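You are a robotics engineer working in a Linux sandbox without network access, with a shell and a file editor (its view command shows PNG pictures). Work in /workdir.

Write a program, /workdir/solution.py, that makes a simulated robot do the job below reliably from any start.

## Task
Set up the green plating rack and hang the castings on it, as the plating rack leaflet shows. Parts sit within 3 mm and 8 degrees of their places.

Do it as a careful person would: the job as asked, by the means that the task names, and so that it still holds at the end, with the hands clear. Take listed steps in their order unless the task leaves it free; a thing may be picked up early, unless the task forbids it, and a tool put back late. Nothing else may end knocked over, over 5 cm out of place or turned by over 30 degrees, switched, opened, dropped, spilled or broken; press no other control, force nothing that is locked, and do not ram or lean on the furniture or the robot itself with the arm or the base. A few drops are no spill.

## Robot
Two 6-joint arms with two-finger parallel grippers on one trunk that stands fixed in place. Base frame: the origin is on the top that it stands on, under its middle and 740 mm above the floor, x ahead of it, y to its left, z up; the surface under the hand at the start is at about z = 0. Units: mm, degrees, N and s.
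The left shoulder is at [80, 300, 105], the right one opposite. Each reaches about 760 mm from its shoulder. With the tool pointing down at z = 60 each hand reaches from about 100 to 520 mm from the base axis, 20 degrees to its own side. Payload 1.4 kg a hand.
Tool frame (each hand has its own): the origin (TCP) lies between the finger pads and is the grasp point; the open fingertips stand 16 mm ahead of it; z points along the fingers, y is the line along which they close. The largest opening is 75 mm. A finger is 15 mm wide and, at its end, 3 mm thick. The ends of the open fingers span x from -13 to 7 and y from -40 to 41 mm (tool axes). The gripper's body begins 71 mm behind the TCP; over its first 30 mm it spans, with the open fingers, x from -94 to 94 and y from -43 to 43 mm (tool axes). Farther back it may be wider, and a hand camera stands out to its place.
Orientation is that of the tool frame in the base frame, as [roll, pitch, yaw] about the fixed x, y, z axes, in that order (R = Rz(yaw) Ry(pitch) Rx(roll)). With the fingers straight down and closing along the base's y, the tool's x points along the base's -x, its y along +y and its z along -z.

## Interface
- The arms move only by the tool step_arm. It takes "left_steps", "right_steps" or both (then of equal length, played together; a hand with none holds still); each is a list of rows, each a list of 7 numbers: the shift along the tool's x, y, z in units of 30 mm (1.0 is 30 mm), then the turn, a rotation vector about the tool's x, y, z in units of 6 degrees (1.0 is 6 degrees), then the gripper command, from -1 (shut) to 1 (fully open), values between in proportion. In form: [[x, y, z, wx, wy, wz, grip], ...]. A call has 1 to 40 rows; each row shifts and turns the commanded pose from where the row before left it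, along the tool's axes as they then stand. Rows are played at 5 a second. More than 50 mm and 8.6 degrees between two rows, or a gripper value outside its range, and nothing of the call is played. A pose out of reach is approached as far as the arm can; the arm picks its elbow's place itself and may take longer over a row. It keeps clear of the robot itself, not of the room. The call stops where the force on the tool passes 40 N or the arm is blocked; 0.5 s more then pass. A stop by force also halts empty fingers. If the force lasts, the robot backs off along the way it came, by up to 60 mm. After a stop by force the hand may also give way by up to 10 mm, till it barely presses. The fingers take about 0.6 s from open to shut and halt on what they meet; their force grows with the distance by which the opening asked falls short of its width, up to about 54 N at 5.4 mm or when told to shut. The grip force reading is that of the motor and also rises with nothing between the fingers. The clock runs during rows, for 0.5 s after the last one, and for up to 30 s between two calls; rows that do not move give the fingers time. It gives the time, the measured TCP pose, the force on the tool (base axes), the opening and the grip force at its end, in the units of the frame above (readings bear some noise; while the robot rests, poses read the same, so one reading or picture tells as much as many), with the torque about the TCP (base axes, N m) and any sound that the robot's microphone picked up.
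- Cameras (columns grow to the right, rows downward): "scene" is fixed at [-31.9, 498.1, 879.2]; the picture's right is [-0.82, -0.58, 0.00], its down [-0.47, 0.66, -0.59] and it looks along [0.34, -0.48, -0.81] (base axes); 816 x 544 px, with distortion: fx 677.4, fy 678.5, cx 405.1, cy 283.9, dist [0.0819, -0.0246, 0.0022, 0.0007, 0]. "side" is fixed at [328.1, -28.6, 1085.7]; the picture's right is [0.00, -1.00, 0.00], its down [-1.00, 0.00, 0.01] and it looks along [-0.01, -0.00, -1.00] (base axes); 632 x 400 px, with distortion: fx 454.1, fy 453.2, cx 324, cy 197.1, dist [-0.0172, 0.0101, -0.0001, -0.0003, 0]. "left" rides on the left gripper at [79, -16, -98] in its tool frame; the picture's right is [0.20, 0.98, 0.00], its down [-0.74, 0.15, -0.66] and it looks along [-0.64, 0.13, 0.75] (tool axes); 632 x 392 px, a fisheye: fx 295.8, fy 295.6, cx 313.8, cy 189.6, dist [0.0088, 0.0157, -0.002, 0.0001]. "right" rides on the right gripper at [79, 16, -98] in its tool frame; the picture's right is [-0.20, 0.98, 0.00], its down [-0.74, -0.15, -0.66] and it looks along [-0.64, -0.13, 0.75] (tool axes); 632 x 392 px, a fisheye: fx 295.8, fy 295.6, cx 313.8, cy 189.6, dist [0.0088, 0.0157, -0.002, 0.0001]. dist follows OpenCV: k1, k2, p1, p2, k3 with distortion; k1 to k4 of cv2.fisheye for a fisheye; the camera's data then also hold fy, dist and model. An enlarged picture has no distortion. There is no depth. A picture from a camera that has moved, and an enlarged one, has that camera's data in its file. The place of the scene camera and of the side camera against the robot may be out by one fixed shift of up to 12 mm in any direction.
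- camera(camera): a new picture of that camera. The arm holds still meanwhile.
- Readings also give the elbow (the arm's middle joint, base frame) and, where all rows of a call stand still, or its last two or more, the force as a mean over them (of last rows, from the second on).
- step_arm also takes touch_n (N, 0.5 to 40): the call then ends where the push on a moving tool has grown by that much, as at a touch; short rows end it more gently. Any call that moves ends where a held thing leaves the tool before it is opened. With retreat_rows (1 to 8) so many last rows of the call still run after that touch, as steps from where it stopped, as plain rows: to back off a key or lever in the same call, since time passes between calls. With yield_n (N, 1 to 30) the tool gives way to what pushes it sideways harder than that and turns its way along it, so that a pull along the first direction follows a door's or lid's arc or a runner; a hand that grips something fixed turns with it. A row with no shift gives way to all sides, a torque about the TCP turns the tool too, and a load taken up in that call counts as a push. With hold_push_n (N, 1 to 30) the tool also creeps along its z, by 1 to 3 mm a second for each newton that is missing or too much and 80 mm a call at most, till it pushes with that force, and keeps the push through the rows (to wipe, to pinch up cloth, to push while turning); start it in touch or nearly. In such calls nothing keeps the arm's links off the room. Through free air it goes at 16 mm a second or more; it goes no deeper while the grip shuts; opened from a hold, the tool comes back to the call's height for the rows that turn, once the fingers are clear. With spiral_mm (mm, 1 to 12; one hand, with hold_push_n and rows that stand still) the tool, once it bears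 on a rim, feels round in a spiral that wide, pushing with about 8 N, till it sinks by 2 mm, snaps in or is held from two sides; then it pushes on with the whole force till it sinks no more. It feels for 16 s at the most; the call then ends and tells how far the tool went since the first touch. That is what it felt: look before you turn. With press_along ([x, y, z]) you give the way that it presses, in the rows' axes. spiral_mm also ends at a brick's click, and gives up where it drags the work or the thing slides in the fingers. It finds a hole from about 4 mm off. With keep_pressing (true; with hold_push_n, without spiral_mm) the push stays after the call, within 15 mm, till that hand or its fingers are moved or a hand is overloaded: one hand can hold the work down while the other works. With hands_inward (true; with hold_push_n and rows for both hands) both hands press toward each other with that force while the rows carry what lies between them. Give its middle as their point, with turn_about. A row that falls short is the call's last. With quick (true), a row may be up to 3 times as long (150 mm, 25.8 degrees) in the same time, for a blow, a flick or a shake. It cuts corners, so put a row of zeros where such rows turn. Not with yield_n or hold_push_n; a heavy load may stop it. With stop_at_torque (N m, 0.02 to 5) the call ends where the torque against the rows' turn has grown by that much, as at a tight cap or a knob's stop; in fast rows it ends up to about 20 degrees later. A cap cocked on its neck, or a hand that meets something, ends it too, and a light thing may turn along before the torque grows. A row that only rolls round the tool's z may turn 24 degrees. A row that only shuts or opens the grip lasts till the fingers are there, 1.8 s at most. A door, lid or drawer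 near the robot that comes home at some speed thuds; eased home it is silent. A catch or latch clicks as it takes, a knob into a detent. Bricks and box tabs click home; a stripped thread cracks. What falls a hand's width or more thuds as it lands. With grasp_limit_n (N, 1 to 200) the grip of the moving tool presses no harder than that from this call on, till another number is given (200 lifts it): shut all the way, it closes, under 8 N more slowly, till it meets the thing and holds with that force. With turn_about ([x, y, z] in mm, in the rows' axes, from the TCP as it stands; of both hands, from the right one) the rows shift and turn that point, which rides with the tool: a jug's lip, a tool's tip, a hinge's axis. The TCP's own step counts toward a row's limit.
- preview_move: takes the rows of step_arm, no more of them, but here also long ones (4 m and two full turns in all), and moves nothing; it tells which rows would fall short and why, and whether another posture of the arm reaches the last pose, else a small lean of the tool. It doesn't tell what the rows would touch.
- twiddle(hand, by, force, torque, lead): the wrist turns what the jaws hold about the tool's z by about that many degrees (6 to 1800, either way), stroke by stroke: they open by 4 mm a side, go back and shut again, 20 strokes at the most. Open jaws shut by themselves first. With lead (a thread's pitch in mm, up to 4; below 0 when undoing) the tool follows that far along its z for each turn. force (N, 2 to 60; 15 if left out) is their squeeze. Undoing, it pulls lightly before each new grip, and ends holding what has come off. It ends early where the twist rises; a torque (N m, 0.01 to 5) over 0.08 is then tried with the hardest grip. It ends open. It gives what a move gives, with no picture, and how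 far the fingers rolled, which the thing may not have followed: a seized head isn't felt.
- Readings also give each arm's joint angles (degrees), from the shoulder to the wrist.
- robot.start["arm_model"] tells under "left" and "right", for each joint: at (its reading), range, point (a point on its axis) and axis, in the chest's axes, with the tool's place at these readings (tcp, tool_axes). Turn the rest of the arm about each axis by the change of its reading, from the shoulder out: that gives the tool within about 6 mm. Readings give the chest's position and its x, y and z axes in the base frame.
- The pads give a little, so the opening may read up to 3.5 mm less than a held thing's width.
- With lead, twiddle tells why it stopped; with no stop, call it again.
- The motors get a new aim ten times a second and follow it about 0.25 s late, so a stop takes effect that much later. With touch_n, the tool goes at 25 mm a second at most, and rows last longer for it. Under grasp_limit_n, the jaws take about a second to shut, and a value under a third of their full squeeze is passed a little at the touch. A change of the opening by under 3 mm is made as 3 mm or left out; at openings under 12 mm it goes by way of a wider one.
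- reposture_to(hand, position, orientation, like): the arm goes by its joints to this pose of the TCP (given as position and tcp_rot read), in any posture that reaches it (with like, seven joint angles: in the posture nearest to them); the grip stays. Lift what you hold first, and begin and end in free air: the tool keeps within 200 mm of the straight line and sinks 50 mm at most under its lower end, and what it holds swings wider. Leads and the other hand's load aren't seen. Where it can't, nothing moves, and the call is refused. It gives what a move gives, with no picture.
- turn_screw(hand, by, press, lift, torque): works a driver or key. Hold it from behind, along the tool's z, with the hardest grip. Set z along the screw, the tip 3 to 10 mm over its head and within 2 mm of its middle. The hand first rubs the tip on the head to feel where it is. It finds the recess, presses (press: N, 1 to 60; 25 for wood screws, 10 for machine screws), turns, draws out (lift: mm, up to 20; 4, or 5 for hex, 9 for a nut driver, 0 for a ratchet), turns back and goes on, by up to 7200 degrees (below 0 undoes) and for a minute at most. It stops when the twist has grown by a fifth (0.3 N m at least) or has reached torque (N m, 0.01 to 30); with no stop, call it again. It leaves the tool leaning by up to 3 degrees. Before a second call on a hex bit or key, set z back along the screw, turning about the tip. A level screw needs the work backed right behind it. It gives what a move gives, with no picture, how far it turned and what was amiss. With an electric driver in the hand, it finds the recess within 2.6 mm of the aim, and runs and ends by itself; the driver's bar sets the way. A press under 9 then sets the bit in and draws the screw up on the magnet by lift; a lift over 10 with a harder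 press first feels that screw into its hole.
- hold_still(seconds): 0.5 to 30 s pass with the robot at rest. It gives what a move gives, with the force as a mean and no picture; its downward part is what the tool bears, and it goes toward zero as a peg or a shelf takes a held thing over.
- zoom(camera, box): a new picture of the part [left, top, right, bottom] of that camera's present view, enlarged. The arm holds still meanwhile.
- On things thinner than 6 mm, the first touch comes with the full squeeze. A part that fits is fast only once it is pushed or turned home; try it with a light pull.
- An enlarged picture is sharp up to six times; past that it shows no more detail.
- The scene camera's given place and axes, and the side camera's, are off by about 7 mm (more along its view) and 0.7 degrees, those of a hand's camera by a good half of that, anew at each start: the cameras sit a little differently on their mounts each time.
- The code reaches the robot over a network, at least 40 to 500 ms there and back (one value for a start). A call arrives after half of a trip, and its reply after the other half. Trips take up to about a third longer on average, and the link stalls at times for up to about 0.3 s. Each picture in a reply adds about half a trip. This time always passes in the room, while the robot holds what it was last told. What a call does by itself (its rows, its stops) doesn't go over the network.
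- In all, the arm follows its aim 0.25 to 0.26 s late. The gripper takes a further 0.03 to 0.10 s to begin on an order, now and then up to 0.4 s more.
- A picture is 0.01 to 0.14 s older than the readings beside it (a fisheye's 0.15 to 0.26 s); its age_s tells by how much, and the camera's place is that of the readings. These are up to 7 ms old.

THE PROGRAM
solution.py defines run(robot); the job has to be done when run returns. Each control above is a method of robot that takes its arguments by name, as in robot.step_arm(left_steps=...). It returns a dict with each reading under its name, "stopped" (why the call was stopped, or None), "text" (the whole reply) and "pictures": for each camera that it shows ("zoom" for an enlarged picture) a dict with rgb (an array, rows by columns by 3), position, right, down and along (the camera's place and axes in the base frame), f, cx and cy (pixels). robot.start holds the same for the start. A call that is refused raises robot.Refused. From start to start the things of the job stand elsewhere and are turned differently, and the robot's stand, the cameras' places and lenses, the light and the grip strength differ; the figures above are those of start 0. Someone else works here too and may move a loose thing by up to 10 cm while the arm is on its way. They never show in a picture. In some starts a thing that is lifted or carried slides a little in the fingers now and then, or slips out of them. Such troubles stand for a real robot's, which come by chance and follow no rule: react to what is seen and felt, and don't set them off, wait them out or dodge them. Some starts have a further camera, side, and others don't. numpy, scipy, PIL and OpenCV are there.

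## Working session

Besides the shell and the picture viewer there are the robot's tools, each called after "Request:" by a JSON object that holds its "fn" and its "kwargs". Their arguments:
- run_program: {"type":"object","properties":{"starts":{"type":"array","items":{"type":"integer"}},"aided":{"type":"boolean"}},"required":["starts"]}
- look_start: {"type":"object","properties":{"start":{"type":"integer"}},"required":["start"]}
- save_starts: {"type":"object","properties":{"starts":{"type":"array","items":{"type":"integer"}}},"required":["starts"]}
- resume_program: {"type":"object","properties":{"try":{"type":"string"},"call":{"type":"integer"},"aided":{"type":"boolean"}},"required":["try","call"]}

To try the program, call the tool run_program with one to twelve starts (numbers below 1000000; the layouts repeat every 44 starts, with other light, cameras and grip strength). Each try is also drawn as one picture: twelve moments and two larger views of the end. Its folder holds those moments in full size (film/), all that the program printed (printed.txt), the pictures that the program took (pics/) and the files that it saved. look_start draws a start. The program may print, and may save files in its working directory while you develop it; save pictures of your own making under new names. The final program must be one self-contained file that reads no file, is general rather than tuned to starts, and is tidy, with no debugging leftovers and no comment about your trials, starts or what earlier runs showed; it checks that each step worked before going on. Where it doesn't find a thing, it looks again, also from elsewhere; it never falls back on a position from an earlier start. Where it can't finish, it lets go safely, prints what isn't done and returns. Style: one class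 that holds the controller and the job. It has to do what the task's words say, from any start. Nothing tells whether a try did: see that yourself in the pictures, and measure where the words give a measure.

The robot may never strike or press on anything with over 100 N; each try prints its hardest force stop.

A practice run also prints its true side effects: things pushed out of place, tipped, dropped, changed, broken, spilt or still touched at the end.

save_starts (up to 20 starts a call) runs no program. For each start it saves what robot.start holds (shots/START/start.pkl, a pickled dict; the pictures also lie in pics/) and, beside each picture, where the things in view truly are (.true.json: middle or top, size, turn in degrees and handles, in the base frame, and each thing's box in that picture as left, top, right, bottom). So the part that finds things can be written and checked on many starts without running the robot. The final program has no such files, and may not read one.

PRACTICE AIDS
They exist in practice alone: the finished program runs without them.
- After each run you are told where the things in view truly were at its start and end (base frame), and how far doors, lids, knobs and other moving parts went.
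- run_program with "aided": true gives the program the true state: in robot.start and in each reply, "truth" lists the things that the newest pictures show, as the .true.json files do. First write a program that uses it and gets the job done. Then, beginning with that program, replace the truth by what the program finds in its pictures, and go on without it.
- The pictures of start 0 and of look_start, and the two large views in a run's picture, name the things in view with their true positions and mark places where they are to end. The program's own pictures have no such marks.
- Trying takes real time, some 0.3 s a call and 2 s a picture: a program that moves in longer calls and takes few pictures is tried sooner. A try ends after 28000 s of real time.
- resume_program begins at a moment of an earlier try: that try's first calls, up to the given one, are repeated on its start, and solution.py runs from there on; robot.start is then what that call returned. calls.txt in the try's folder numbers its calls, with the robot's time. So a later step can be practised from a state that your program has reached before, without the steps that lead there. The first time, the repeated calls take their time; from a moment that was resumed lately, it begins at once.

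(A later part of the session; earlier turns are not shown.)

```bash
cd /workdir && cat > f5.py <<'EOF'
from f4 import *
def done(s,seat): raise KeyError('out' if s.fallen is None and depths_in_rack(inv(s.rack.pose)@next(t for t in s.things if t.kind=='bar' and not hasattr(t,'old')).pose).max()<0 else 'STUCK')
F.plan=done
import f4
oc=f4.case
def cs(c):
    j=oc(c)
    for t in j.things: t.old=1
    return j
f4.case=cs
for n in map(int,sys.argv[1:]):
    g=np.random.default_rng(n);c=['71.3','71.8','71.16','71.4','71.6','71.9','71.5','71.11'][n%8];b=SHAPES['bar'].balls;r=g.integers(3)
    while 1:
        P=frame(*g.uniform([-60,-70],[60,70]),4.3,rz=g.uniform(-60,60)+180*g.integers(2))@resting('bar')[r]
        j=cs(c)
        if j.gap(np.c_[apply(j.rack.pose@P,b[:,:3]),b[:,3]],MAST)>-.5: break
    print(n,r,P[:2,3].round(),round(heading(P)),len(j.seated('bar')),end=' ');go(c,P)
EOF
(python3 f5.py $(seq 0 2 23) > /tmp/a.txt 2>&1 & python3 f5.py $(seq 1 2 23) > /tmp/b.txt 2>&1; wait); cat /tmp/a.txt /tmp/b.txt | sort -n | cut -c1-250
```

```text
0 2 [38. 58.] 13 1 71.3 'out' 41s ('l',(180,-102,1,-4,-30),27,18.2), via b
1 1 [ 54. -50.] -126 2 71.8 'STUCK' 80s None, via b, None, via b, None
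2 2 [-24.  44.] 131 2 71.16 'out' 12s ('l',(130,102,-1,0,30),18,16.7), via b
3 2 [-32.  42.] -170 2 71.4 'out' 18s ('l',(180,102,1,0,45),31,17.8), no room to set the bar down, no room to set the bar down, no room to set the bar down, no room to set the bar down, no room to set the bar down
4 2 [ 13. -17.] 36 1 71.6 'out' 18s None, via b, ('r',(180,52,-1,0,15),23,12.8), via b
5 2 [37.  2.] -26 2 71.9 'out' 58s None, via b, None, via b, ('r',(180,102,1,0,0),26,14.7), no clear way for the right arm, no clear way for the right arm, no clear way for the right arm, no clear way for the right arm, no clear way for the right arm
6 1 [-19. -18.] 165 2 71.5 'STUCK' 16s None, via b, None, via b, None
7 2 [36. -4.] -24 0 71.11 'BAD' 55s ('l',(180,-102,-1,0,45),20,27.8), no clear way for the left arm, no clear way for the left arm, no clear way for the left arm, no clear way for the left arm, no clear way for the left arm, list index out of range, 
8 2 [ 58. -25.] -145 1 71.3 'BAD' 72s ('l',(180,-52,1,-4,30),18,14.1), no clear way for the left arm, ('l',(180,-52,1,0,30),23,17.2), no clear way for the left arm, ('l',(180,-52,1,4,30),26,23.5), no clear way for the left arm, ('l',(180,-52,1,-4,30)
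9 1 [26. 58.] -137 2 71.8 'STUCK' 14s None, via b, None, via b, None
10 2 [-35.  46.] -42 2 71.16 'out' 47s ('l',(180,-52,-1,0,-15),15,10.2), via b
11 0 [-0. 14.] -57 2 71.4 'out' 33s ('l',(0,-102,1,-4,-15),28,19.0), via b
12 1 [ 54. -43.] -38 1 71.6 'STUCK' 15s None, via b, None
13 2 [43. 44.] -29 2 71.9 'out' 9s ('l',(180,-102,1,-4,-30),19,16.2), via b
14 0 [-17.  28.] -137 2 71.5 'out' 13s ('l',(0,102,-1,0,45),21,14.6), via b
15 2 [ 38. -22.] -55 0 71.11 'BAD' 41s ('l',(180,-52,-1,0,0),22,11.8), no clear way for the left arm, no clear way for the left arm, no clear way for the left arm, no clear way for the left arm, no clear way for the left arm, no clear way for the lef
16 1 [-55.  42.] 142 1 71.3 'BAD' 17s ('r',(-90,102,1,-4,30),18,25.4), no room to set the bar down, no room to set the bar down, no room to set the bar down, no room to set the bar down, no room to set the bar down, list index out of range, list inde
17 2 [-41.   8.] -16 2 71.8 'out' 22s ('l',(180,-102,-1,-4,-15),20,19.4), via b
18 2 [ 26. -31.] 130 2 71.16 'out' 58s None, via b, None, via b, ('r',(130,52,-1,-4,15),25,23.5), no room to set the bar down, no room to set the bar down, no room to set the bar down, no room to set the bar down, no room to set the bar down, ('l',(9
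19 1 [ 51. -32.] -53 2 71.4 'out' 22s ('l',(-90,-52,-1,0,0),20,11.4), no clear way for the left arm, ('l',(-90,-102,-1,0,15),20,13.2), via b
20 2 [-28. -28.] 129 1 71.6 'BAD' 13s ('r',(180,102,-1,0,45),20,12.7), no room to set the bar down, no room to set the bar down, no room to set the bar down, no room to set the bar down, no room to set the bar down, list index out of range, list inde
21 0 [13. 29.] 131 2 71.9 'out' 44s None, via b, None, via b, ('r',(0,0,1,0,30),24,9.5), via b
22 2 [-5. 68.] -138 2 71.5 'out' 23s ('l',(180,102,1,0,45),21,14.2), no room to set the bar down, no room to set the bar down, no room to set the bar down, no room to set the bar down, no room to set the bar down
23 0 [ 17. -52.] 134 0 71.11 'STUCK' 3s None
```

```bash
cd /workdir && cat > e1.py <<'EOF'
from ed import rep, span
span('''def bar_grasp(roll,''','''def likenesses(kind):''','''def bar_grasp(roll, lean, pad_z, along, end, aside, tilt):
    """A grasp from any side of a bar, by its corners if that is not square with it."""
    cost = abs(along) / 30 + abs(tilt - 10) / 20 + abs(aside) / 4 + abs(lean) / 7 + 3 * (roll % 90 != 0)
    return grasp(frame(0, end * along, ry=roll) @ frame(rz=-90 * end), tilt, 1, pad_z,
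                 abs(frame(ry=roll)[0, :3]) @ [6, 0, 18], cost, frame(y=aside, rx=lean))


@functools.lru_cache
def salvage_grasps():
    """The grasps for a bar that has fallen into the rack, each with a `level` one by which it can be set down."""
    sides = [(roll, lean, 12.5) for roll in (0, 180) for lean in (0, -22, 22)]
    sides += [(90, 0, 13), (-90, 0, 13.7), (-90, -12, 14.5), (-90, 12, 14.5)]
    sides += [(roll, 0, 9.5) for roll in (50, 130, -130, -50)]
    ways = itertools.product(sides, (0, 52, -52, 102, -102), (1, -1), (0, -4, 4), range(-75, 91, 15))
    return [Bag(**vars(bar_grasp(*side, along, end, aside, tilt)),
                level=bar_grasp(90 * round(side[0] / 90), 0, 14, along, end, 0, np.clip(tilt, -10, 15)))
            for side, along, end, aside, tilt in ways]


''')
rep('''    def escape(self, arm, start, width, margin):
        """Tool poses that bring the fallen bar out of the frame by a margin; None if a random search finds none."""
        hold, balls = inv(start) @ self.fallen.pose, SHAPES['bar'].balls
''','''    def escape(self, arm, margin=10.):
        """Tool poses that bring the held bar out of the frame by a margin; None if a random search finds none."""
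        start, hold, width, balls = self.tool_pose(arm), arm.hold, arm.width, SHAPES['bar'].balls
''')
rep("self.escape(arm, start, width, margin - 3.5)","self.escape(arm, margin - 3.5)")
rep('''.max() > 0 \\
                        and (out := self.escape(arm, self.tool_pose(arm), arm.width, 10.)):''','''.max() > 0 and (out := self.escape(arm)):''')
span('''    def best_salvage(self):''','''    def draw_out(self''','''    def salvage_by(self, arm, grasp, tool):
        """The way out for the fallen bar when taken so, if the arm also finds ways there and back."""
        def imagined(pose, opening, **load):
            return Bag(**{**vars(arm), 'q': self.solve(arm, pose), 'play': 0, 'grip': 0, 'opening': opening, **load})

        load = dict(held=self.fallen, hold=inv(righted(grasp).pose), width=grasp.width)
        out = (self.route(imagined(tool @ frame(z=-STRAIGHT_IN[0]), grasp.width + SPARE_OPENING[True]), arm.q, 9)
               and self.escape(imagined(tool, grasp.width, **load)))
        return out and self.route(imagined(self.rack.pose @ out.way[-1], grasp.width, **load), arm.q, 9) and out

    def best_salvage(self):
        """The best arm, grasp and way out for the fallen bar."""
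        pose, holds, options = self.fallen.pose, [], []
        for arm, grasp in itertools.product(self.arms, salvage_grasps()):
            room = min(self.room_at(arm, pose @ grasp.pose @ frame(z=-back), grasp.width + SPARE_OPENING[True]).min()
                       for back in STRAIGHT_IN)
            if room > -2.5:
                holds.append(Bag(arm=arm, grasp=grasp, tool=pose @ grasp.pose, likeness=0.,
                                 cost=grasp.cost + self.tries_with(arm, grasp, pose) + (3 - room) ** 2 / 3))
        for _ in range(min(12, len(holds))):
            hold = min(holds, key=lambda option: option.cost + option.likeness)
            if out := self.salvage_by(hold.arm, hold.grasp, hold.tool):
                options.append(Bag(**{**vars(hold), 'way': out.way, 'cost': hold.cost + out.cost}))
            if len(options) == 4:
                break
            for other in holds:
                other.likeness += 10 * (other.arm is hold.arm) / (1 + norm(twist(inv(hold.tool) @ other.tool)) / 15)
        return cheapest(options)

''')
rep('''            self.pick(arm, self.fallen, plan.grasp, plan)
''','''            self.set_grip(arm, plan.grasp.width + SPARE_OPENING[True])
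            self.pick(arm, self.fallen, plan.grasp, plan)
''')
rep("itertools.product((0,50,90,130,180,-130,-90,-50),","itertools.product('0 0- 0+ 180 180- 180+ 90 -90 -90- -90+ 50 130 -130 -50'.split(),")
EOF
python3 e1.py; sed -i "s/product((0,50,90,130,180,-130,-90,-50),/product('0 0- 0+ 180 180- 180+ 90 -90 -90- -90+ 50 130 -130 -50'.split(),/; s/', '.join(fake.OUT)\[:260\]/', '.join(k for k,_ in itertools.groupby(fake.OUT)).replace(\"'\",'')[:170]/" f4.py
(python3 f5.py $(seq 0 2 23) > /tmp/a.txt 2>&1 & python3 f5.py $(seq 1 2 23) > /tmp/b.txt 2>&1; wait); cat /tmp/a.txt /tmp/b.txt | sort -n | cut -c1-250
```

```text
0 2 [38. 58.] 13 1 71.3 'out' 25s (l,(180,102,-1,0,45),28,17.3), via b
1 1 [ 54. -50.] -126 2 71.8 'STUCK' 100s None, via b, None, via b, None
2 2 [-24.  44.] 131 2 71.16 'out' 20s (l,(130,102,-1,0,30),19,17.1), via b
3 2 [-32.  42.] -170 2 71.4 'out' 19s (l,(130,102,1,4,30),21,17.2), via b
4 2 [ 13. -17.] 36 1 71.6 'out' 27s None, via b, (r,(180,-102,1,0,0),25,13.6), via b
5 2 [37.  2.] -26 2 71.9 'STUCK' 71s None, via b, None, via b, None
6 1 [-19. -18.] 165 2 71.5 'STUCK' 79s None, via b, None, via b, None
7 2 [36. -4.] -24 0 71.11 'out' 38s (r,(180-,102,1,0,0),31,22.6), via b
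8 2 [ 58. -25.] -145 1 71.3 'out' 14s (l,(180,-52,1,0,30),20,13.8), via b
9 1 [26. 58.] -137 2 71.8 'STUCK' 58s None, via b, None, via b, None
10 2 [-35.  46.] -42 2 71.16 'out' 60s (l,(180-,-102,-1,0,0),18,16.1), via b
11 0 [-0. 14.] -57 2 71.4 'out' 42s (l,(0,-102,1,-4,-15),28,18.4), via b
12 1 [ 54. -43.] -38 1 71.6 'out' 12s (l,(-90,-102,-1,-4,15),30,23.0), via b
13 2 [43. 44.] -29 2 71.9 'out' 11s (l,(180,-102,1,-4,-30),10,15.0), via b
14 0 [-17.  28.] -137 2 71.5 'out' 25s (r,(0-,-102,1,0,0),15,15.3), via b
15 2 [ 38. -22.] -55 0 71.11 'out' 51s (l,(180,52,1,0,15),23,18.5), via b
16 1 [-55.  42.] 142 1 71.3 'out' 53s (r,(-90,102,1,-4,30),20,26.1), via b
17 2 [-41.   8.] -16 2 71.8 'out' 53s (l,(180+,-102,-1,0,0),17,19.4), no clear way for the left arm
18 2 [ 26. -31.] 130 2 71.16 'out' 54s None, via b, None, via b, (r,(130,52,-1,-4,15),25,23.7), no room to set the bar down, (l,(90,0,-1,0,0),2,3.5), out of reach of the left arm
19 1 [ 51. -32.] -53 2 71.4 'out' 16s (l,(-90,-102,-1,-4,0),18,14.0), via b
20 2 [-28. -28.] 129 1 71.6 'BAD' 16s (r,(180,102,-1,0,45),28,14.7), out of reach of the right arm, list index out of range
21 0 [13. 29.] 131 2 71.9 'out' 25s (l,(0+,-102,-1,0,-30),33,23.8), via b
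22 2 [-5. 68.] -138 2 71.5 'out' 32s (l,(180,102,1,0,45),21,14.2), via b
23 0 [ 17. -52.] 134 0 71.11 'out' 88s (r,(0+,102,1,0,45),32,31.3), via b
```

```bash
cd /workdir && cat > e1.py <<'EOF'
from ed import rep, span
rep('''        self.make_way(arm, target)
        self.travel(arm, self.solve(arm, frame(z=25 / len(swing)) @ swing[0]))
''','''        place = map_cells(apply(target @ hold, SHAPES[thing.kind].balls[:, :3]))
        self.open_table[place] = False  # after a setback another place is chosen
        self.make_way(arm, target)
        self.travel(arm, self.solve(arm, frame(z=25 / len(swing)) @ swing[0]))
''')
rep('''            self.open_table[map_cells(apply(target @ hold, SHAPES[thing.kind].balls[:, :3]))] = False
            raise Setback(f'something is in the way of the {thing.kind}')
''','''            raise Setback(f'something is in the way of the {thing.kind}')
        self.open_table[place] = True
''')
EOF
python3 e1.py; (python3 f5.py 17 20 > /tmp/a.txt 2>&1 & python3 f4.py 71.16 71.9 71.8 71.4 71.6 > /tmp/b.txt 2>&1; wait); cat /tmp/a.txt /tmp/b.txt; python3 chk.py; ./mk.sh t9.py
```

```text
17 2 [-41.   8.] -16 2 71.8 'out' 43s (l,(180+,-102,-1,0,0),17,19.4), no clear way for the left arm, via b
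20 2 [-28. -28.] 129 1 71.6 'out' 15s (r,(180,102,-1,0,45),28,14.7), out of reach of the right arm, via b
71.16 True 19s (r,(-130,52,1,-4,15),5,13.8), via b
71.9 True 23s (l,(130,0,1,4,15),17,17.3), via b
71.8 True 14s (l,(0,-102,-1,0,0),24,12.4), via b
71.4 True 14s (l,(180,-102,-1,0,0),16,10.4), via b
71.6 True 25s (r,(-130,0,1,0,15),28,12.8), via b
undefined set() unused set()
{'setback'} unused {'_'}
2813 solution.py
```

Request:
{"fn": "run_program", "kwargs": {"starts": [3,8,16,36,4,6,9,10], "aided": true}}

```text
start 3: the program ran to its end; ended at 689 s after 285 calls; force stops 0; side effects: none; picture: runs/072_start3/film.png
truly, at the start (base frame, mm): plating rack frame middle [330.0, 107.0, 108.0], turned -91.0 degrees; pronged bar middle [233.0, 267.0, 9.0], turned 1.0 degrees; pronged bar middle [328.0, 318.0, 9.0], turned 0.0 degrees; pronged bar middle [363.0, 376.0, 9.0], turned 7.0 degrees; cast ring middle [347.0, -239.0, 12.0], turned -121.0 degrees; cast ring middle [418.0, -107.0, 12.0], turned -85.0 degrees; cast ring middle [106.0, -70.0, 12.0], turned -178.0 degrees; cast ring middle [108.0, 48.0, 12.0], turned -13.0 degrees; cast medium hoop middle [246.0, -121.0, 20.0], turned -93.0 degrees; cast medium hoop middle [286.0, -123.0, 20.0], turned -93.0 degrees; cast medium hoop middle [326.0, -125.0, 20.0], turned -93.0 degrees; cast medium hoop middle [366.0, -127.0, 20.0], turned -93.0 degrees; cast large hoop middle [249.0, -65.0, 23.0], turned -93.0 degrees; cast large hoop middle [289.0, -67.0, 23.0], turned -93.0 degrees; cast large hoop middle [329.0, -69.0, 23.0], turned -93.0 degrees; cast large hoop middle [369.0, -71.0, 23.0], turned -93.0 degrees
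truly, at the end (base frame, mm): plating rack frame middle [330.0, 107.0, 108.0], turned -91.0 degrees; pronged bar middle [304.0, 108.0, 121.0], turned -91.0 degrees; pronged bar middle [349.0, 107.0, 171.0], turned -91.0 degrees; pronged bar middle [259.0, 108.0, 71.0], turned -91.0 degrees; cast ring middle [347.0, -239.0, 12.0], turned -121.0 degrees; cast ring middle [418.0, -107.0, 12.0], turned -85.0 degrees; cast ring middle [106.0, -70.0, 12.0], turned -178.0 degrees; cast ring middle [108.0, 48.0, 12.0], turned -13.0 degrees; cast medium hoop middle [246.0, -121.0, 20.0], turned -93.0 degrees; cast medium hoop middle [286.0, -123.0, 20.0], turned -93.0 degrees; cast medium hoop middle [326.0, -125.0, 20.0], turned -93.0 degrees; cast medium hoop middle [366.0, -127.0, 20.0], turned -93.0 degrees; cast large hoop middle [249.0, -65.0, 23.0], turned -93.0 degrees; cast large hoop middle [289.0, -67.0, 23.0], turned -93.0 degrees; cast large hoop middle [329.0, -69.0, 23.0], turned -93.0 degrees; cast large hoop middle [369.0, -71.0, 23.0], turned -93.0 degrees
drop 1 [  8.   3. 245.  -9. -16.   4.]
b0.8/1 b0.7/1 b0.3/0 r- r- r- r- m- m- m- m- l- l- l- l- h- h-

start 8: the program ran to its end; ended at 652 s after 292 calls; force stops 0; side effects: none; picture: runs/072_start8/film.png
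truly, at the start (base frame, mm): plating rack frame middle [317.0, 92.0, 108.0], turned -92.0 degrees; pronged bar middle [293.0, 255.0, 9.0], turned 1.0 degrees; pronged bar middle [330.0, 316.0, 9.0], turned -2.0 degrees; pronged bar middle [276.0, 420.0, 9.0], turned 3.0 degrees; cast ring middle [415.0, -324.0, 12.0], turned 6.0 degrees; cast ring middle [312.0, -290.0, 12.0], turned -78.0 degrees; cast ring middle [204.0, -144.0, 12.0], turned 9.0 degrees; cast ring middle [139.0, -192.0, 12.0], turned 98.0 degrees; cast medium hoop middle [260.0, -164.0, 20.0], turned -89.0 degrees; cast medium hoop middle [300.0, -163.0, 20.0], turned -89.0 degrees; cast medium hoop middle [340.0, -162.0, 20.0], turned -89.0 degrees; cast medium hoop middle [380.0, -161.0, 20.0], turned -89.0 degrees; cast large hoop middle [259.0, -108.0, 23.0], turned -89.0 degrees; cast large hoop middle [299.0, -107.0, 23.0], turned -89.0 degrees; cast large hoop middle [339.0, -106.0, 23.0], turned -89.0 degrees; cast large hoop middle [379.0, -105.0, 23.0], turned -89.0 degrees
truly, at the end (base frame, mm): plating rack frame middle [317.0, 92.0, 108.0], turned -92.0 degrees; pronged bar middle [290.0, 94.0, 121.0], turned -92.0 degrees; pronged bar middle [246.0, 96.0, 71.0], turned -92.0 degrees; pronged bar middle [336.0, 92.0, 171.0], turned -92.0 degrees; cast ring middle [415.0, -324.0, 12.0], turned 6.0 degrees; cast ring middle [312.0, -290.0, 12.0], turned -78.0 degrees; cast ring middle [204.0, -144.0, 12.0], turned 9.0 degrees; cast ring middle [139.0, -192.0, 12.0], turned 98.0 degrees; cast medium hoop middle [260.0, -164.0, 20.0], turned -89.0 degrees; cast medium hoop middle [300.0, -163.0, 20.0], turned -89.0 degrees; cast medium hoop middle [340.0, -162.0, 20.0],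 turned -89.0 degrees; cast medium hoop middle [380.0, -161.0, 20.0], turned -89.0 degrees; cast large hoop middle [259.0, -108.0, 23.0], turned -89.0 degrees; cast large hoop middle [299.0, -107.0, 23.0], turned -89.0 degrees; cast large hoop middle [339.0, -106.0, 23.0], turned -89.0 degrees; cast large hoop middle [379.0, -105.0, 23.0], turned -89.0 degrees
drop 2 [ 52.  77. 317.  -4. -25.  28.]
b1.2/2 b0.8/2 b1.3/2 r- r- r- r- m- m- m- m- l- l- l- l- h- h-

start 16: the program ran to its end; ended at 699 s after 290 calls; force stops 0; side effects: none; picture: runs/072_start16/film.png
truly, at the start (base frame, mm): plating rack frame middle [390.0, 40.0, 108.0], turned -90.0 degrees; pronged bar middle [230.0, 204.0, 9.0], turned 0.0 degrees; pronged bar middle [309.0, 288.0, 9.0], turned -1.0 degrees; pronged bar middle [410.0, 351.0, 9.0], turned 172.0 degrees; cast ring middle [160.0, -48.0, 12.0], turned -150.0 degrees; cast ring middle [465.0, -129.0, 12.0], turned 75.0 degrees; cast ring middle [483.0, -225.0, 12.0], turned 118.0 degrees; cast ring middle [315.0, -290.0, 12.0], turned 31.0 degrees; cast medium hoop middle [290.0, -197.0, 20.0], turned -90.0 degrees; cast medium hoop middle [330.0, -197.0, 20.0], turned -90.0 degrees; cast medium hoop middle [370.0, -197.0, 20.0], turned -90.0 degrees; cast medium hoop middle [410.0, -197.0, 20.0], turned -90.0 degrees; cast large hoop middle [290.0, -141.0, 23.0], turned -90.0 degrees; cast large hoop middle [330.0, -141.0, 23.0], turned -90.0 degrees; cast large hoop middle [370.0, -141.0, 23.0], turned -90.0 degrees; cast large hoop middle [410.0, -141.0, 23.0], turned -90.0 degrees
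truly, at the end (base frame, mm): plating rack frame middle [390.0, 40.0, 108.0], turned -90.0 degrees; pronged bar middle [319.0, 41.0, 71.0], turned -90.0 degrees; pronged bar middle [364.0, 41.0, 121.0], turned -90.0 degrees; pronged bar middle [383.0, 36.0, 137.0], turned -90.0 degrees; cast ring middle [160.0, -48.0, 12.0], turned -150.0 degrees; cast ring middle [465.0, -129.0, 12.0], turned 75.0 degrees; cast ring middle [483.0, -225.0, 12.0], turned 118.0 degrees; cast ring middle [315.0, -290.0, 12.0], turned 31.0 degrees; cast medium hoop middle [290.0, -197.0, 20.0], turned -90.0 degrees; cast medium hoop middle [330.0, -197.0, 20.0], turned -90.0 degrees; cast medium hoop middle [370.0, -197.0, 20.0], turned -90.0 degrees; cast medium hoop middle [410.0, -197.0, 20.0], turned -90.0 degrees; cast large hoop middle [290.0, -141.0, 23.0], turned -90.0 degrees; cast large hoop middle [330.0, -141.0, 23.0], turned -90.0 degrees; cast large hoop middle [370.0, -141.0, 23.0], turned -90.0 degrees; cast large hoop middle [410.0, -141.0, 23.0], turned -90.0 degrees
drop 2 [  4.  -2. 195.   0.  -0.  -3.]
b0.8/1 b0.9/1 b- r- r- r- r- m- m- m- m- l- l- l- l- h- h-

start 36: the program ran to its end; ended at 787 s after 383 calls; force stops 1, the hardest at 58 N; side effects: none; picture: runs/072_start36/film.png
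truly, at the start (base frame, mm): plating rack frame middle [400.0, 97.0, 108.0], turned -92.0 degrees; pronged bar middle [350.0, 264.0, 9.0], turned 0.0 degrees; pronged bar middle [364.0, 323.0, 9.0], turned 2.0 degrees; pronged bar middle [341.0, 396.0, 9.0], turned 3.0 degrees; cast ring middle [413.0, -247.0, 12.0], turned -52.0 degrees; cast ring middle [220.0, -29.0, 12.0], turned -92.0 degrees; cast ring middle [484.0, -137.0, 12.0], turned -107.0 degrees; cast medium hoop middle [312.0, -128.0, 20.0], turned -90.0 degrees; cast medium hoop middle [352.0, -128.0, 20.0], turned -90.0 degrees; cast medium hoop middle [392.0, -128.0, 20.0], turned -90.0 degrees; cast medium hoop middle [432.0, -128.0, 20.0], turned -90.0 degrees; cast large hoop middle [312.0, -72.0, 23.0], turned -90.0 degrees; cast large hoop middle [352.0, -72.0, 23.0], turned -90.0 degrees; cast large hoop middle [392.0, -72.0, 23.0], turned -90.0 degrees; cast large hoop middle [432.0, -72.0, 23.0], turned -90.0 degrees; copper hook middle [183.0, 229.0, 6.0], turned 178.0 degrees
truly, at the end (base frame, mm): plating rack frame middle [400.0, 97.0, 108.0], turned -92.0 degrees; pronged bar middle [419.0, 96.0, 171.0], turned -92.0 degrees; pronged bar middle [329.0, 100.0, 71.0], turned -92.0 degrees; pronged bar middle [374.0, 99.0, 121.0], turned -92.0 degrees; cast ring middle [413.0, -247.0, 12.0], turned -52.0 degrees; cast ring middle [220.0, -29.0, 12.0], turned -92.0 degrees; cast ring middle [209.0, -148.0, 12.0], turned -3.0 degrees; cast ring middle [484.0, -137.0, 12.0], turned -107.0 degrees; cast medium hoop middle [312.0, -128.0, 20.0], turned -90.0 degrees; cast medium hoop middle [352.0, -128.0, 20.0], turned -90.0 degrees; cast medium hoop middle [392.0, -128.0, 20.0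], turned -90.0 degrees; cast medium hoop middle [432.0, -128.0, 20.0], turned -90.0 degrees; cast large hoop middle [312.0, -72.0, 23.0], turned -90.0 degrees; cast large hoop middle [352.0, -72.0, 23.0], turned -90.0 degrees; cast large hoop middle [392.0, -72.0, 23.0], turned -90.0 degrees; cast large hoop middle [432.0, -72.0, 23.0], turned -90.0 degrees
drop 0 [-56.  23. 143.  -3.  -4.  15.]
b0.9/1 b0.3/1 b1.0/0 r- r- r- r- m- m- m- m- l- l- l- l- h- h-

start 4: the program ran to its end; ended at 690 s after 309 calls; force stops 0; side effects: none; picture: runs/072_start4/film.png
truly, at the start (base frame, mm): plating rack frame middle [329.0, 105.0, 108.0], turned -91.0 degrees; pronged bar middle [286.0, 298.0, 9.0], turned -6.0 degrees; pronged bar middle [280.0, 427.0, 9.0], turned -4.0 degrees; pronged bar middle [277.0, 367.0, 9.0], turned 1.0 degrees; cast ring middle [430.0, -181.0, 12.0], turned 131.0 degrees; cast ring middle [206.0, -34.0, 12.0], turned -60.0 degrees; cast ring middle [230.0, -253.0, 12.0], turned 158.0 degrees; cast ring middle [425.0, -46.0, 12.0], turned 8.0 degrees; cast medium hoop middle [255.0, -191.0, 20.0], turned -83.0 degrees; cast medium hoop middle [295.0, -186.0, 20.0], turned -83.0 degrees; cast medium hoop middle [335.0, -180.0, 20.0], turned -83.0 degrees; cast medium hoop middle [374.0, -175.0, 20.0], turned -83.0 degrees; cast large hoop middle [248.0, -135.0, 23.0], turned -83.0 degrees; cast large hoop middle [288.0, -130.0, 23.0], turned -83.0 degrees; cast large hoop middle [327.0, -125.0, 23.0], turned -83.0 degrees; cast large hoop middle [367.0, -120.0, 23.0], turned -83.0 degrees
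truly, at the end (base frame, mm): plating rack frame middle [329.0, 105.0, 108.0], turned -91.0 degrees; pronged bar middle [348.0, 104.0, 171.0], turned -91.0 degrees; pronged bar middle [303.0, 106.0, 121.0], turned -91.0 degrees; pronged bar middle [258.0, 107.0, 71.0], turned -91.0 degrees; cast ring middle [430.0, -181.0, 12.0], turned 131.0 degrees; cast ring middle [206.0, -34.0, 12.0], turned -60.0 degrees; cast ring middle [230.0, -253.0, 12.0], turned 158.0 degrees; cast ring middle [425.0, -46.0, 12.0], turned 8.0 degrees; cast medium hoop middle [255.0, -191.0, 20.0], turned -83.0 degrees; cast medium hoop middle [295.0, -186.0, 20.0], turned -83.0 degrees; cast medium hoop middle [335.0, -180.0, 20.0], turned -83.0 degrees; cast medium hoop middle [374.0, -175.0, 20.0], turned -83.0 degrees; cast large hoop middle [248.0, -135.0, 23.0], turned -83.0 degrees; cast large hoop middle [288.0, -130.0, 23.0], turned -83.0 degrees; cast large hoop middle [327.0, -125.0, 23.0], turned -83.0 degrees; cast large hoop middle [367.0, -120.0, 23.0], turned -83.0 degrees
drop 2 [ 47.  44. 231.   4.  -9.   8.]
b1.1/2 b0.8/1 b0.7/0 r- r- r- r- m- m- m- m- l- l- l- l- h- h-

start 6: the program ran to its end; ended at 603 s after 309 calls; force stops 0; side effects: none; picture: runs/072_start6/film.png
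truly, at the start (base frame, mm): plating rack frame middle [390.0, 90.0, 108.0], turned -90.0 degrees; pronged bar middle [379.0, 252.0, 9.0], turned 0.0 degrees; pronged bar middle [363.0, 362.0, 9.0], turned 0.0 degrees; pronged bar middle [320.0, 304.0, 9.0], turned 2.0 degrees; cast ring middle [453.0, -151.0, 12.0], turned 83.0 degrees; cast ring middle [171.0, 29.0, 12.0], turned -8.0 degrees; cast ring middle [446.0, -272.0, 12.0], turned -62.0 degrees; cast ring middle [406.0, -313.0, 12.0], turned -71.0 degrees; cast medium hoop middle [290.0, -147.0, 20.0], turned -90.0 degrees; cast medium hoop middle [330.0, -147.0, 20.0], turned -90.0 degrees; cast medium hoop middle [370.0, -147.0, 20.0], turned -90.0 degrees; cast medium hoop middle [410.0, -147.0, 20.0], turned -90.0 degrees; cast large hoop middle [290.0, -91.0, 23.0], turned -90.0 degrees; cast large hoop middle [330.0, -91.0, 23.0], turned -90.0 degrees; cast large hoop middle [370.0, -91.0, 23.0], turned -90.0 degrees; cast large hoop middle [410.0, -91.0, 23.0], turned -90.0 degrees
truly, at the end (base frame, mm): plating rack frame middle [390.0, 90.0, 108.0], turned -90.0 degrees; pronged bar middle [409.0, 90.0, 171.0], turned -90.0 degrees; pronged bar middle [319.0, 91.0, 71.0], turned -90.0 degrees; pronged bar middle [364.0, 91.0, 121.0], turned -90.0 degrees; cast ring middle [453.0, -151.0, 12.0], turned 83.0 degrees; cast ring middle [171.0, 29.0, 12.0], turned -8.0 degrees; cast ring middle [446.0, -272.0, 12.0], turned -62.0 degrees; cast ring middle [406.0, -313.0, 12.0], turned -71.0 degrees; cast medium hoop middle [290.0, -147.0, 20.0], turned -90.0 degrees; cast medium hoop middle [330.0, -147.0, 20.0], turned -90.0 degrees; cast medium hoop middle [370.0, -147.0, 20.0], turned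 -90.0 degrees; cast medium hoop middle [410.0, -147.0, 20.0], turned -90.0 degrees; cast large hoop middle [290.0, -91.0, 23.0], turned -90.0 degrees; cast large hoop middle [330.0, -91.0, 23.0], turned -90.0 degrees; cast large hoop middle [370.0, -91.0, 23.0], turned -90.0 degrees; cast large hoop middle [410.0, -91.0, 23.0], turned -90.0 degrees
drop 1 [ -5.  47. 212.  -6.  -7.  29.]
b0.7/1 b2.1/2 b1.1/1 r- r- r- r- m- m- m- m- l- l- l- l- h- h-

start 9: the program ran to its end; ended at 642 s after 319 calls; force stops 0; side effects: none; picture: runs/072_start9/film.png
truly, at the start (base frame, mm): plating rack frame middle [390.0, 90.0, 108.0], turned -90.0 degrees; pronged bar middle [350.0, 264.0, 9.0], turned 0.0 degrees; pronged bar middle [348.0, 323.0, 9.0], turned -3.0 degrees; pronged bar middle [317.0, 397.0, 9.0], turned -8.0 degrees; cast ring middle [102.0, -18.0, 12.0], turned 17.0 degrees; cast ring middle [154.0, -232.0, 12.0], turned 14.0 degrees; cast ring middle [100.0, -59.0, 12.0], turned 5.0 degrees; cast ring middle [481.0, -277.0, 4.0], turned 30.0 degrees; cast medium hoop middle [306.0, -208.0, 20.0], turned -81.0 degrees; cast medium hoop middle [346.0, -202.0, 20.0], turned -81.0 degrees; cast medium hoop middle [386.0, -196.0, 20.0], turned -81.0 degrees; cast medium hoop middle [425.0, -190.0, 20.0], turned -81.0 degrees; cast large hoop middle [298.0, -152.0, 23.0], turned -81.0 degrees; cast large hoop middle [338.0, -146.0, 23.0], turned -81.0 degrees; cast large hoop middle [377.0, -141.0, 23.0], turned -81.0 degrees; cast large hoop middle [417.0, -135.0, 23.0], turned -81.0 degrees
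truly, at the end (base frame, mm): plating rack frame middle [390.0, 90.0, 108.0], turned -90.0 degrees; pronged bar middle [409.0, 90.0, 171.0], turned -90.0 degrees; pronged bar middle [319.0, 91.0, 71.0], turned -90.0 degrees; pronged bar middle [364.0, 91.0, 121.0], turned -90.0 degrees; cast ring middle [102.0, -18.0, 12.0], turned 17.0 degrees; cast ring middle [154.0, -232.0, 12.0], turned 14.0 degrees; cast ring middle [100.0, -59.0, 12.0], turned 5.0 degrees; cast ring middle [481.0, -277.0, 4.0], turned 30.0 degrees; cast medium hoop middle [306.0, -208.0, 20.0], turned -81.0 degrees; cast medium hoop middle [346.0, -202.0, 20.0], turned -81.0 degrees; cast medium hoop middle [386.0, -196.0, 20.0], turned -81.0 degrees; cast medium hoop middle [425.0, -190.0, 20.0], turned -81.0 degrees; cast large hoop middle [298.0, -152.0, 23.0], turned -81.0 degrees; cast large hoop middle [338.0, -146.0, 23.0], turned -81.0 degrees; cast large hoop middle [377.0, -141.0, 23.0], turned -81.0 degrees; cast large hoop middle [417.0, -135.0, 23.0], turned -81.0 degrees
drop 2 [-67. -48. 147. -16.  -8.  23.]
b0.9/1 b0.6/1 b0.4/0 r- r- r- r- m- m- m- m- l- l- l- l- h- h-

start 10: the program ran to its end; ended at 1264 s after 541 calls; force stops 0; side effects: none; picture: runs/072_start10/film.png
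truly, at the start (base frame, mm): plating rack frame middle [350.0, 65.0, 108.0], turned -90.0 degrees; pronged bar middle [302.0, 224.0, 9.0], turned -1.0 degrees; pronged bar middle [350.0, 270.0, 9.0], turned 0.0 degrees; pronged bar middle [313.0, 334.0, 9.0], turned 8.0 degrees; cast ring middle [120.0, -165.0, 12.0], turned 135.0 degrees; cast ring middle [246.0, -258.0, 12.0], turned -162.0 degrees; cast ring middle [220.0, -101.0, 12.0], turned -114.0 degrees; cast ring middle [325.0, -290.0, 12.0], turned 76.0 degrees; cast medium hoop middle [332.0, -159.0, 20.0], turned -98.0 degrees; cast medium hoop middle [371.0, -165.0, 20.0], turned -98.0 degrees; cast medium hoop middle [411.0, -170.0, 20.0], turned -98.0 degrees; cast medium hoop middle [451.0, -176.0, 20.0], turned -98.0 degrees; cast large hoop middle [340.0, -104.0, 23.0], turned -98.0 degrees; cast large hoop middle [379.0, -109.0, 23.0], turned -98.0 degrees; cast large hoop middle [419.0, -115.0, 23.0], turned -98.0 degrees; cast large hoop middle [458.0, -120.0, 23.0], turned -98.0 degrees
truly, at the end (base frame, mm): plating rack frame middle [349.0, 63.0, 108.0], turned -91.0 degrees; pronged bar middle [353.0, 256.0, 14.0], turned -5.0 degrees; pronged bar middle [277.0, 65.0, 71.0], turned -90.0 degrees; pronged bar middle [322.0, 62.0, 121.0], turned -91.0 degrees; cast ring middle [120.0, -165.0, 12.0], turned 135.0 degrees; cast ring middle [246.0, -258.0, 12.0], turned -162.0 degrees; cast ring middle [220.0, -101.0, 12.0], turned -114.0 degrees; cast ring middle [325.0, -290.0, 12.0], turned 76.0 degrees; cast medium hoop middle [332.0, -159.0, 20.0], turned -98.0 degrees; cast medium hoop middle [371.0, -165.0, 20.0], turned -98.0 degrees; cast medium hoop middle [411.0, -170.0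, 20.0], turned -98.0 degrees; cast medium hoop middle [451.0, -176.0, 20.0], turned -98.0 degrees; cast large hoop middle [340.0, -104.0, 23.0], turned -98.0 degrees; cast large hoop middle [379.0, -109.0, 23.0], turned -98.0 degrees; cast large hoop middle [419.0, -115.0, 23.0], turned -98.0 degrees; cast large hoop middle [458.0, -120.0, 23.0], turned -98.0 degrees
drop 2 [ 22.  -0. 204.   0.   0.   0.]
b0.8/1 b1.1/0 b- r- r- r- r- m- m- m- m- l- l- l- l- h- h-
```

```bash
cd /workdir && cp old/final_066.py solution.py; for s in 3 8 16 36 4 6 9 10; do echo "== $s"; grep -h -E "FALLEN|SALV|PRINT|MOVED|  text|TOUCH" runs/072_start$s/log.txt | cut -c1-130 | head -14; done
```

```text
== 3
[96 209s/182]   text step_arm ['heard: thud']
[97 210s/183] PRINT dropped 
[127 279s/237]   FALLEN [ -11.  114.  130.  -11. -116.  130.] prongs [ 0.7  0.  -0.8] top [0.8 0.  0.7]
[127 279s/247]   SALV left ('90', 0, -1, 0, 15) 13 6.0
[157 373s/309]   TOUCH -6.9 [-0.2 -2.9  6.7 -0.8 -0.4  0. ] F [-3.3, -4.2, 7.2]
[204 492s/418]   TOUCH 2.7 [ 0.9 -0.3 -2.5 -0.1 -0.1 -0.2] F [-1.0, 1.1, 4.6]
[245 583s/498]   TOUCH 1.2 [ 1.1  2.8  0.4 -0.7  0.5  0.2] F [-1.2, 0.7, 2.8]
== 8
[128 264s/213]   TOUCH -0.9 [ 0.5  0.   0.9  0.1 -0.1 -0.2] F [-0.6, -0.4, 6.9]
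[142 294s/237]   text step_arm ['heard: thud']
[143 296s/238] PRINT dropped 
[174 366s/298]   FALLEN [ -7. -23.  12.  -3. 144. 170.] prongs [ 1. -0.  0.] top [ 0.   0.7 -0.7]
[174 366s/339]   SALV left ('90', -102, -1, 0, -15) 19 13.2
[208 478s/418]   TOUCH -1.2 [ 1.8 -0.2  1.8 -0.5  0.5  0.7] F [2.5, -2.4, 6.2]
[253 572s/500]   TOUCH -3.1 [-0.4  0.3  3.1 -0.3  0.3 -0. ] F [-0.5, 0.8, 7.4]
== 16
[100 232s/167]   TOUCH -1.5 [-0.8 -1.2  1.5  0.1 -0.2  0.2] F [2.7, 0.6, 8.1]
[141 326s/242]   TOUCH 1.1 [ 0.4 -0.7 -1.1  0.3  0.3  0.1] F [2.0, 2.1, 5.4]
[157 365s/270] PRINT dropped 
[187 435s/338]   FALLEN [   1.  105.  130.    1. -125.  129.] prongs [-0.7 -0.   0.7] top [-0.7  0.  -0.7]
[187 435s/353]   SALV left ('-130', 0, -1, 4, 15) 7 13.8
[196 479s/373] PRINT the fingers missed the bar 
[226 550s/433]   FALLEN [   1.  111.  130.    1. -119.  130.] prongs [-0.7 -0.   0.7] top [-0.7  0.  -0.7]
[226 550s/447]   SALV right ('-130', 52, 1, -4, 15) 7 17.1
[237 599s/471] PRINT the fingers missed the bar 
[286 675s/556] PRINT no bar can be taken 
== 36
[84 166s/151] PRINT dropped 
[123 221s/201]   FALLEN [  -2.  -82.    8. -101.  126.    8.] prongs [-0.  0.  1.] top [0.9 0.4 0. ]
[123 221s/218]   SALV left ('-90', 0, 1, 0, 15) 11 7.3
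[148 310s/281] !! RACK MOVED [460.0, 95.0, 135.0] -92.0 28
[149 312s/283] !! RACK MOVED [400.0, 97.0, 108.0] -92.0 0
[149 312s/283]   text step_arm ['stopped in row 6 (left hand): the force on the tool passed its limit at 58 N (the readings are fr
[149 312s/283] PRINT the left arm stopped: stopped in row 6 (left hand): the force on the tool passed its limit at 58 N (the readi
[186 371s/342]   FALLEN [ 35. 102. 205.  84. 206.   5.] prongs [1.  0.1 0.3] top [ 0.2 -0.9 -0.4]
[186 371s/363]   SALV left ('180', 0, -1, 0, 15) 8 4.8
[209 446s/411]   TOUCH -1.2 [ 0.1 -0.3  1.7  0.7 -0.1  0.1] F [0.6, 1.9, 3.5]
[346 698s/635]   TOUCH 0.1 [ 1.1  0.3 -0.4 -0.1  0.  -0.1] F [0.4, -1.9, 2.1]
== 4
[126 249s/230]   TOUCH 0.5 [-0.2 -0.  -0.5  0.  -0.1  0. ] F [6.1, -0.5, 4.2]
[141 280s/255] PRINT dropped 
[177 352s/318]   FALLEN [ 55.  29.   7.  44. 116. 219.] prongs [ 0.2 -0.9  0.4] top [ 1.   0.2 -0. ]
[177 352s/375]   SALV left ('180', -102, -1, 0, 0) 22 11.9
[216 483s/457]   TOUCH -2.8 [-0.6  1.   2.7  0.6 -0.1 -0.4] F [-0.1, 1.7, 3.4]
[270 598s/556]   TOUCH -0.5 [ 0.6 -0.1  0.6  0.2  0.3  0.1] F [1.4, -0.3, 6.7]
== 6
[112 196s/181] PRINT dropped 
[156 272s/253]   FALLEN [ 46. -49.  13. -62. 137.  96.] prongs [-0.5 -0.6  0.7] top [0.7 0.1 0.7]
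[156 272s/266]   SALV left ('-90-', 0, 1, 4, 15) 17 11.2
[187 356s/328]   TOUCH 0.1 [-0.8  0.1  0.1  0.  -0.4 -0.1] F [-0.1, 0.5, 2.7]
== 9
[71 130s/122] PRINT the bar is not where it was 
[167 333s/294] PRINT dropped 
[213 441s/395]   TOUCH 1.1 [-0.  -0.9 -0.7  0.2  0.1 -0.5] F [0.2, 2.2, 4.2]
== 10
[127 253s/219]   TOUCH -0.3 [ 0.8 -0.6  0.3  0.1  0.3  0.1] F [0.0, -0.9, 6.6]
[143 290s/247] PRINT dropped 
[176 348s/307]   FALLEN [   1. -114.  129.    1.  116.  129.] prongs [ 0.7  0.  -0.7] top [-0.7  0.  -0.7]
[176 348s/340]   SALV left ('130', 0, 1, 4, 15) 10 17.0
[184 391s/360] PRINT something is in the way to the bar 
[215 446s/415]   FALLEN [   1. -114.  129.    1.  116.  129.] prongs [ 0.7  0.  -0.7] top [-0.7  0.  -0.7]
[215 446s/438]   SALV right ('50', 52, -1, 4, 15) 13 25.6
[227 503s/471] !! RACK MOVED [349.0, 63.0, 108.0] -91.0 0
[230 511s/481] PRINT the fallen bar catches on the rack 
[261 568s/540]   FALLEN [   1. -113.  131.    1.  117.  131.] prongs [ 0.7  0.  -0.8] top [-0.8  0.  -0.7]
[261 568s/552]   SALV left ('130', 52, 1, 4, 15) 13 19.9
[270 607s/569] PRINT something is in the way to the bar 
[301 661s/621]   FALLEN [   1. -113.  129.    1.  117.  129.] prongs [ 0.7  0.  -0.7] top [-0.7  0.  -0.7]
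[301 661s/635]   SALV right ('180', 102, -1, -4, 90) 13 24.0
```

```bash
cd /workdir; ls; cmp solution.py old/final_066.py && echo "solution = final_066"; wc -l src/p*.py; ls runs | tail -12
```

```text
__pycache__
a1.py
a10.py
a100.py
a101.py
a102.py
a103.py
a104.py
a105.py
a106.py
a11.py
a12.py
a13.py
a14.py
a15.py
a16.py
a17.py
a18.py
a19.py
a2.py
a20.py
a21.py
a22.py
a23.py
a24.py
a25.py
a26.py
a27.py
a28.py
a29.py
a3.py
a30.py
a31.py
a32.py
a33.py
a34.py
a35.py
a36.py
a37.py
a38.py
a39.py
a4.py
a40.py
a41.py
a42.py
a43.py
a44.py
a45.py
a46.py
a47.py
a48.py
a49.py
a5.py
a50.py
a51.py
a52.py
a53.py
a54.py
a6.py
a7.py
a8.py
a9.py
a99.py
a99b.py
a99c.py
b1.py
b2.py
ba3.py
ba_rack.py
base1.py
chk.py
ck.py
dr.sh
dv.py
e1.py
e2.py
ed.py
f1.py
f2.py
f3.py
f4.py
f5.py
fake.py
fallen.pkl
ff.py
fing.pkl
fk.sh
hk.py
lg.sh
m.png
m1.png
m2.png
m3.png
mk.sh
mont.py
old
pics
probe1.py
pz.py
rack_ba2.pkl
runs
rv.pkl
rv.py
shots
sm.sh
solution.py
src
start0
t.py
t10.py
t2.py
t3.py
t4.py
t5.py
t6.py
t7.py
t8.py
t9.py
tg.py
tg2.py
tg3.py
tg4.py
tr.py
util.py
v.py
vis0.py
w.sh
wrap.py
x.py
x2.py
solution = final_066
   132 src/p0.py
   194 src/p1.py
   403 src/p2.py
   555 src/p3.py
   538 src/p4.py
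   841 src/p5.py
  2663 total
071_start6
071_start7
071_start8
071_start9
072_start10
072_start16
072_start3
072_start36
072_start4
072_start6
072_start8
072_start9
```

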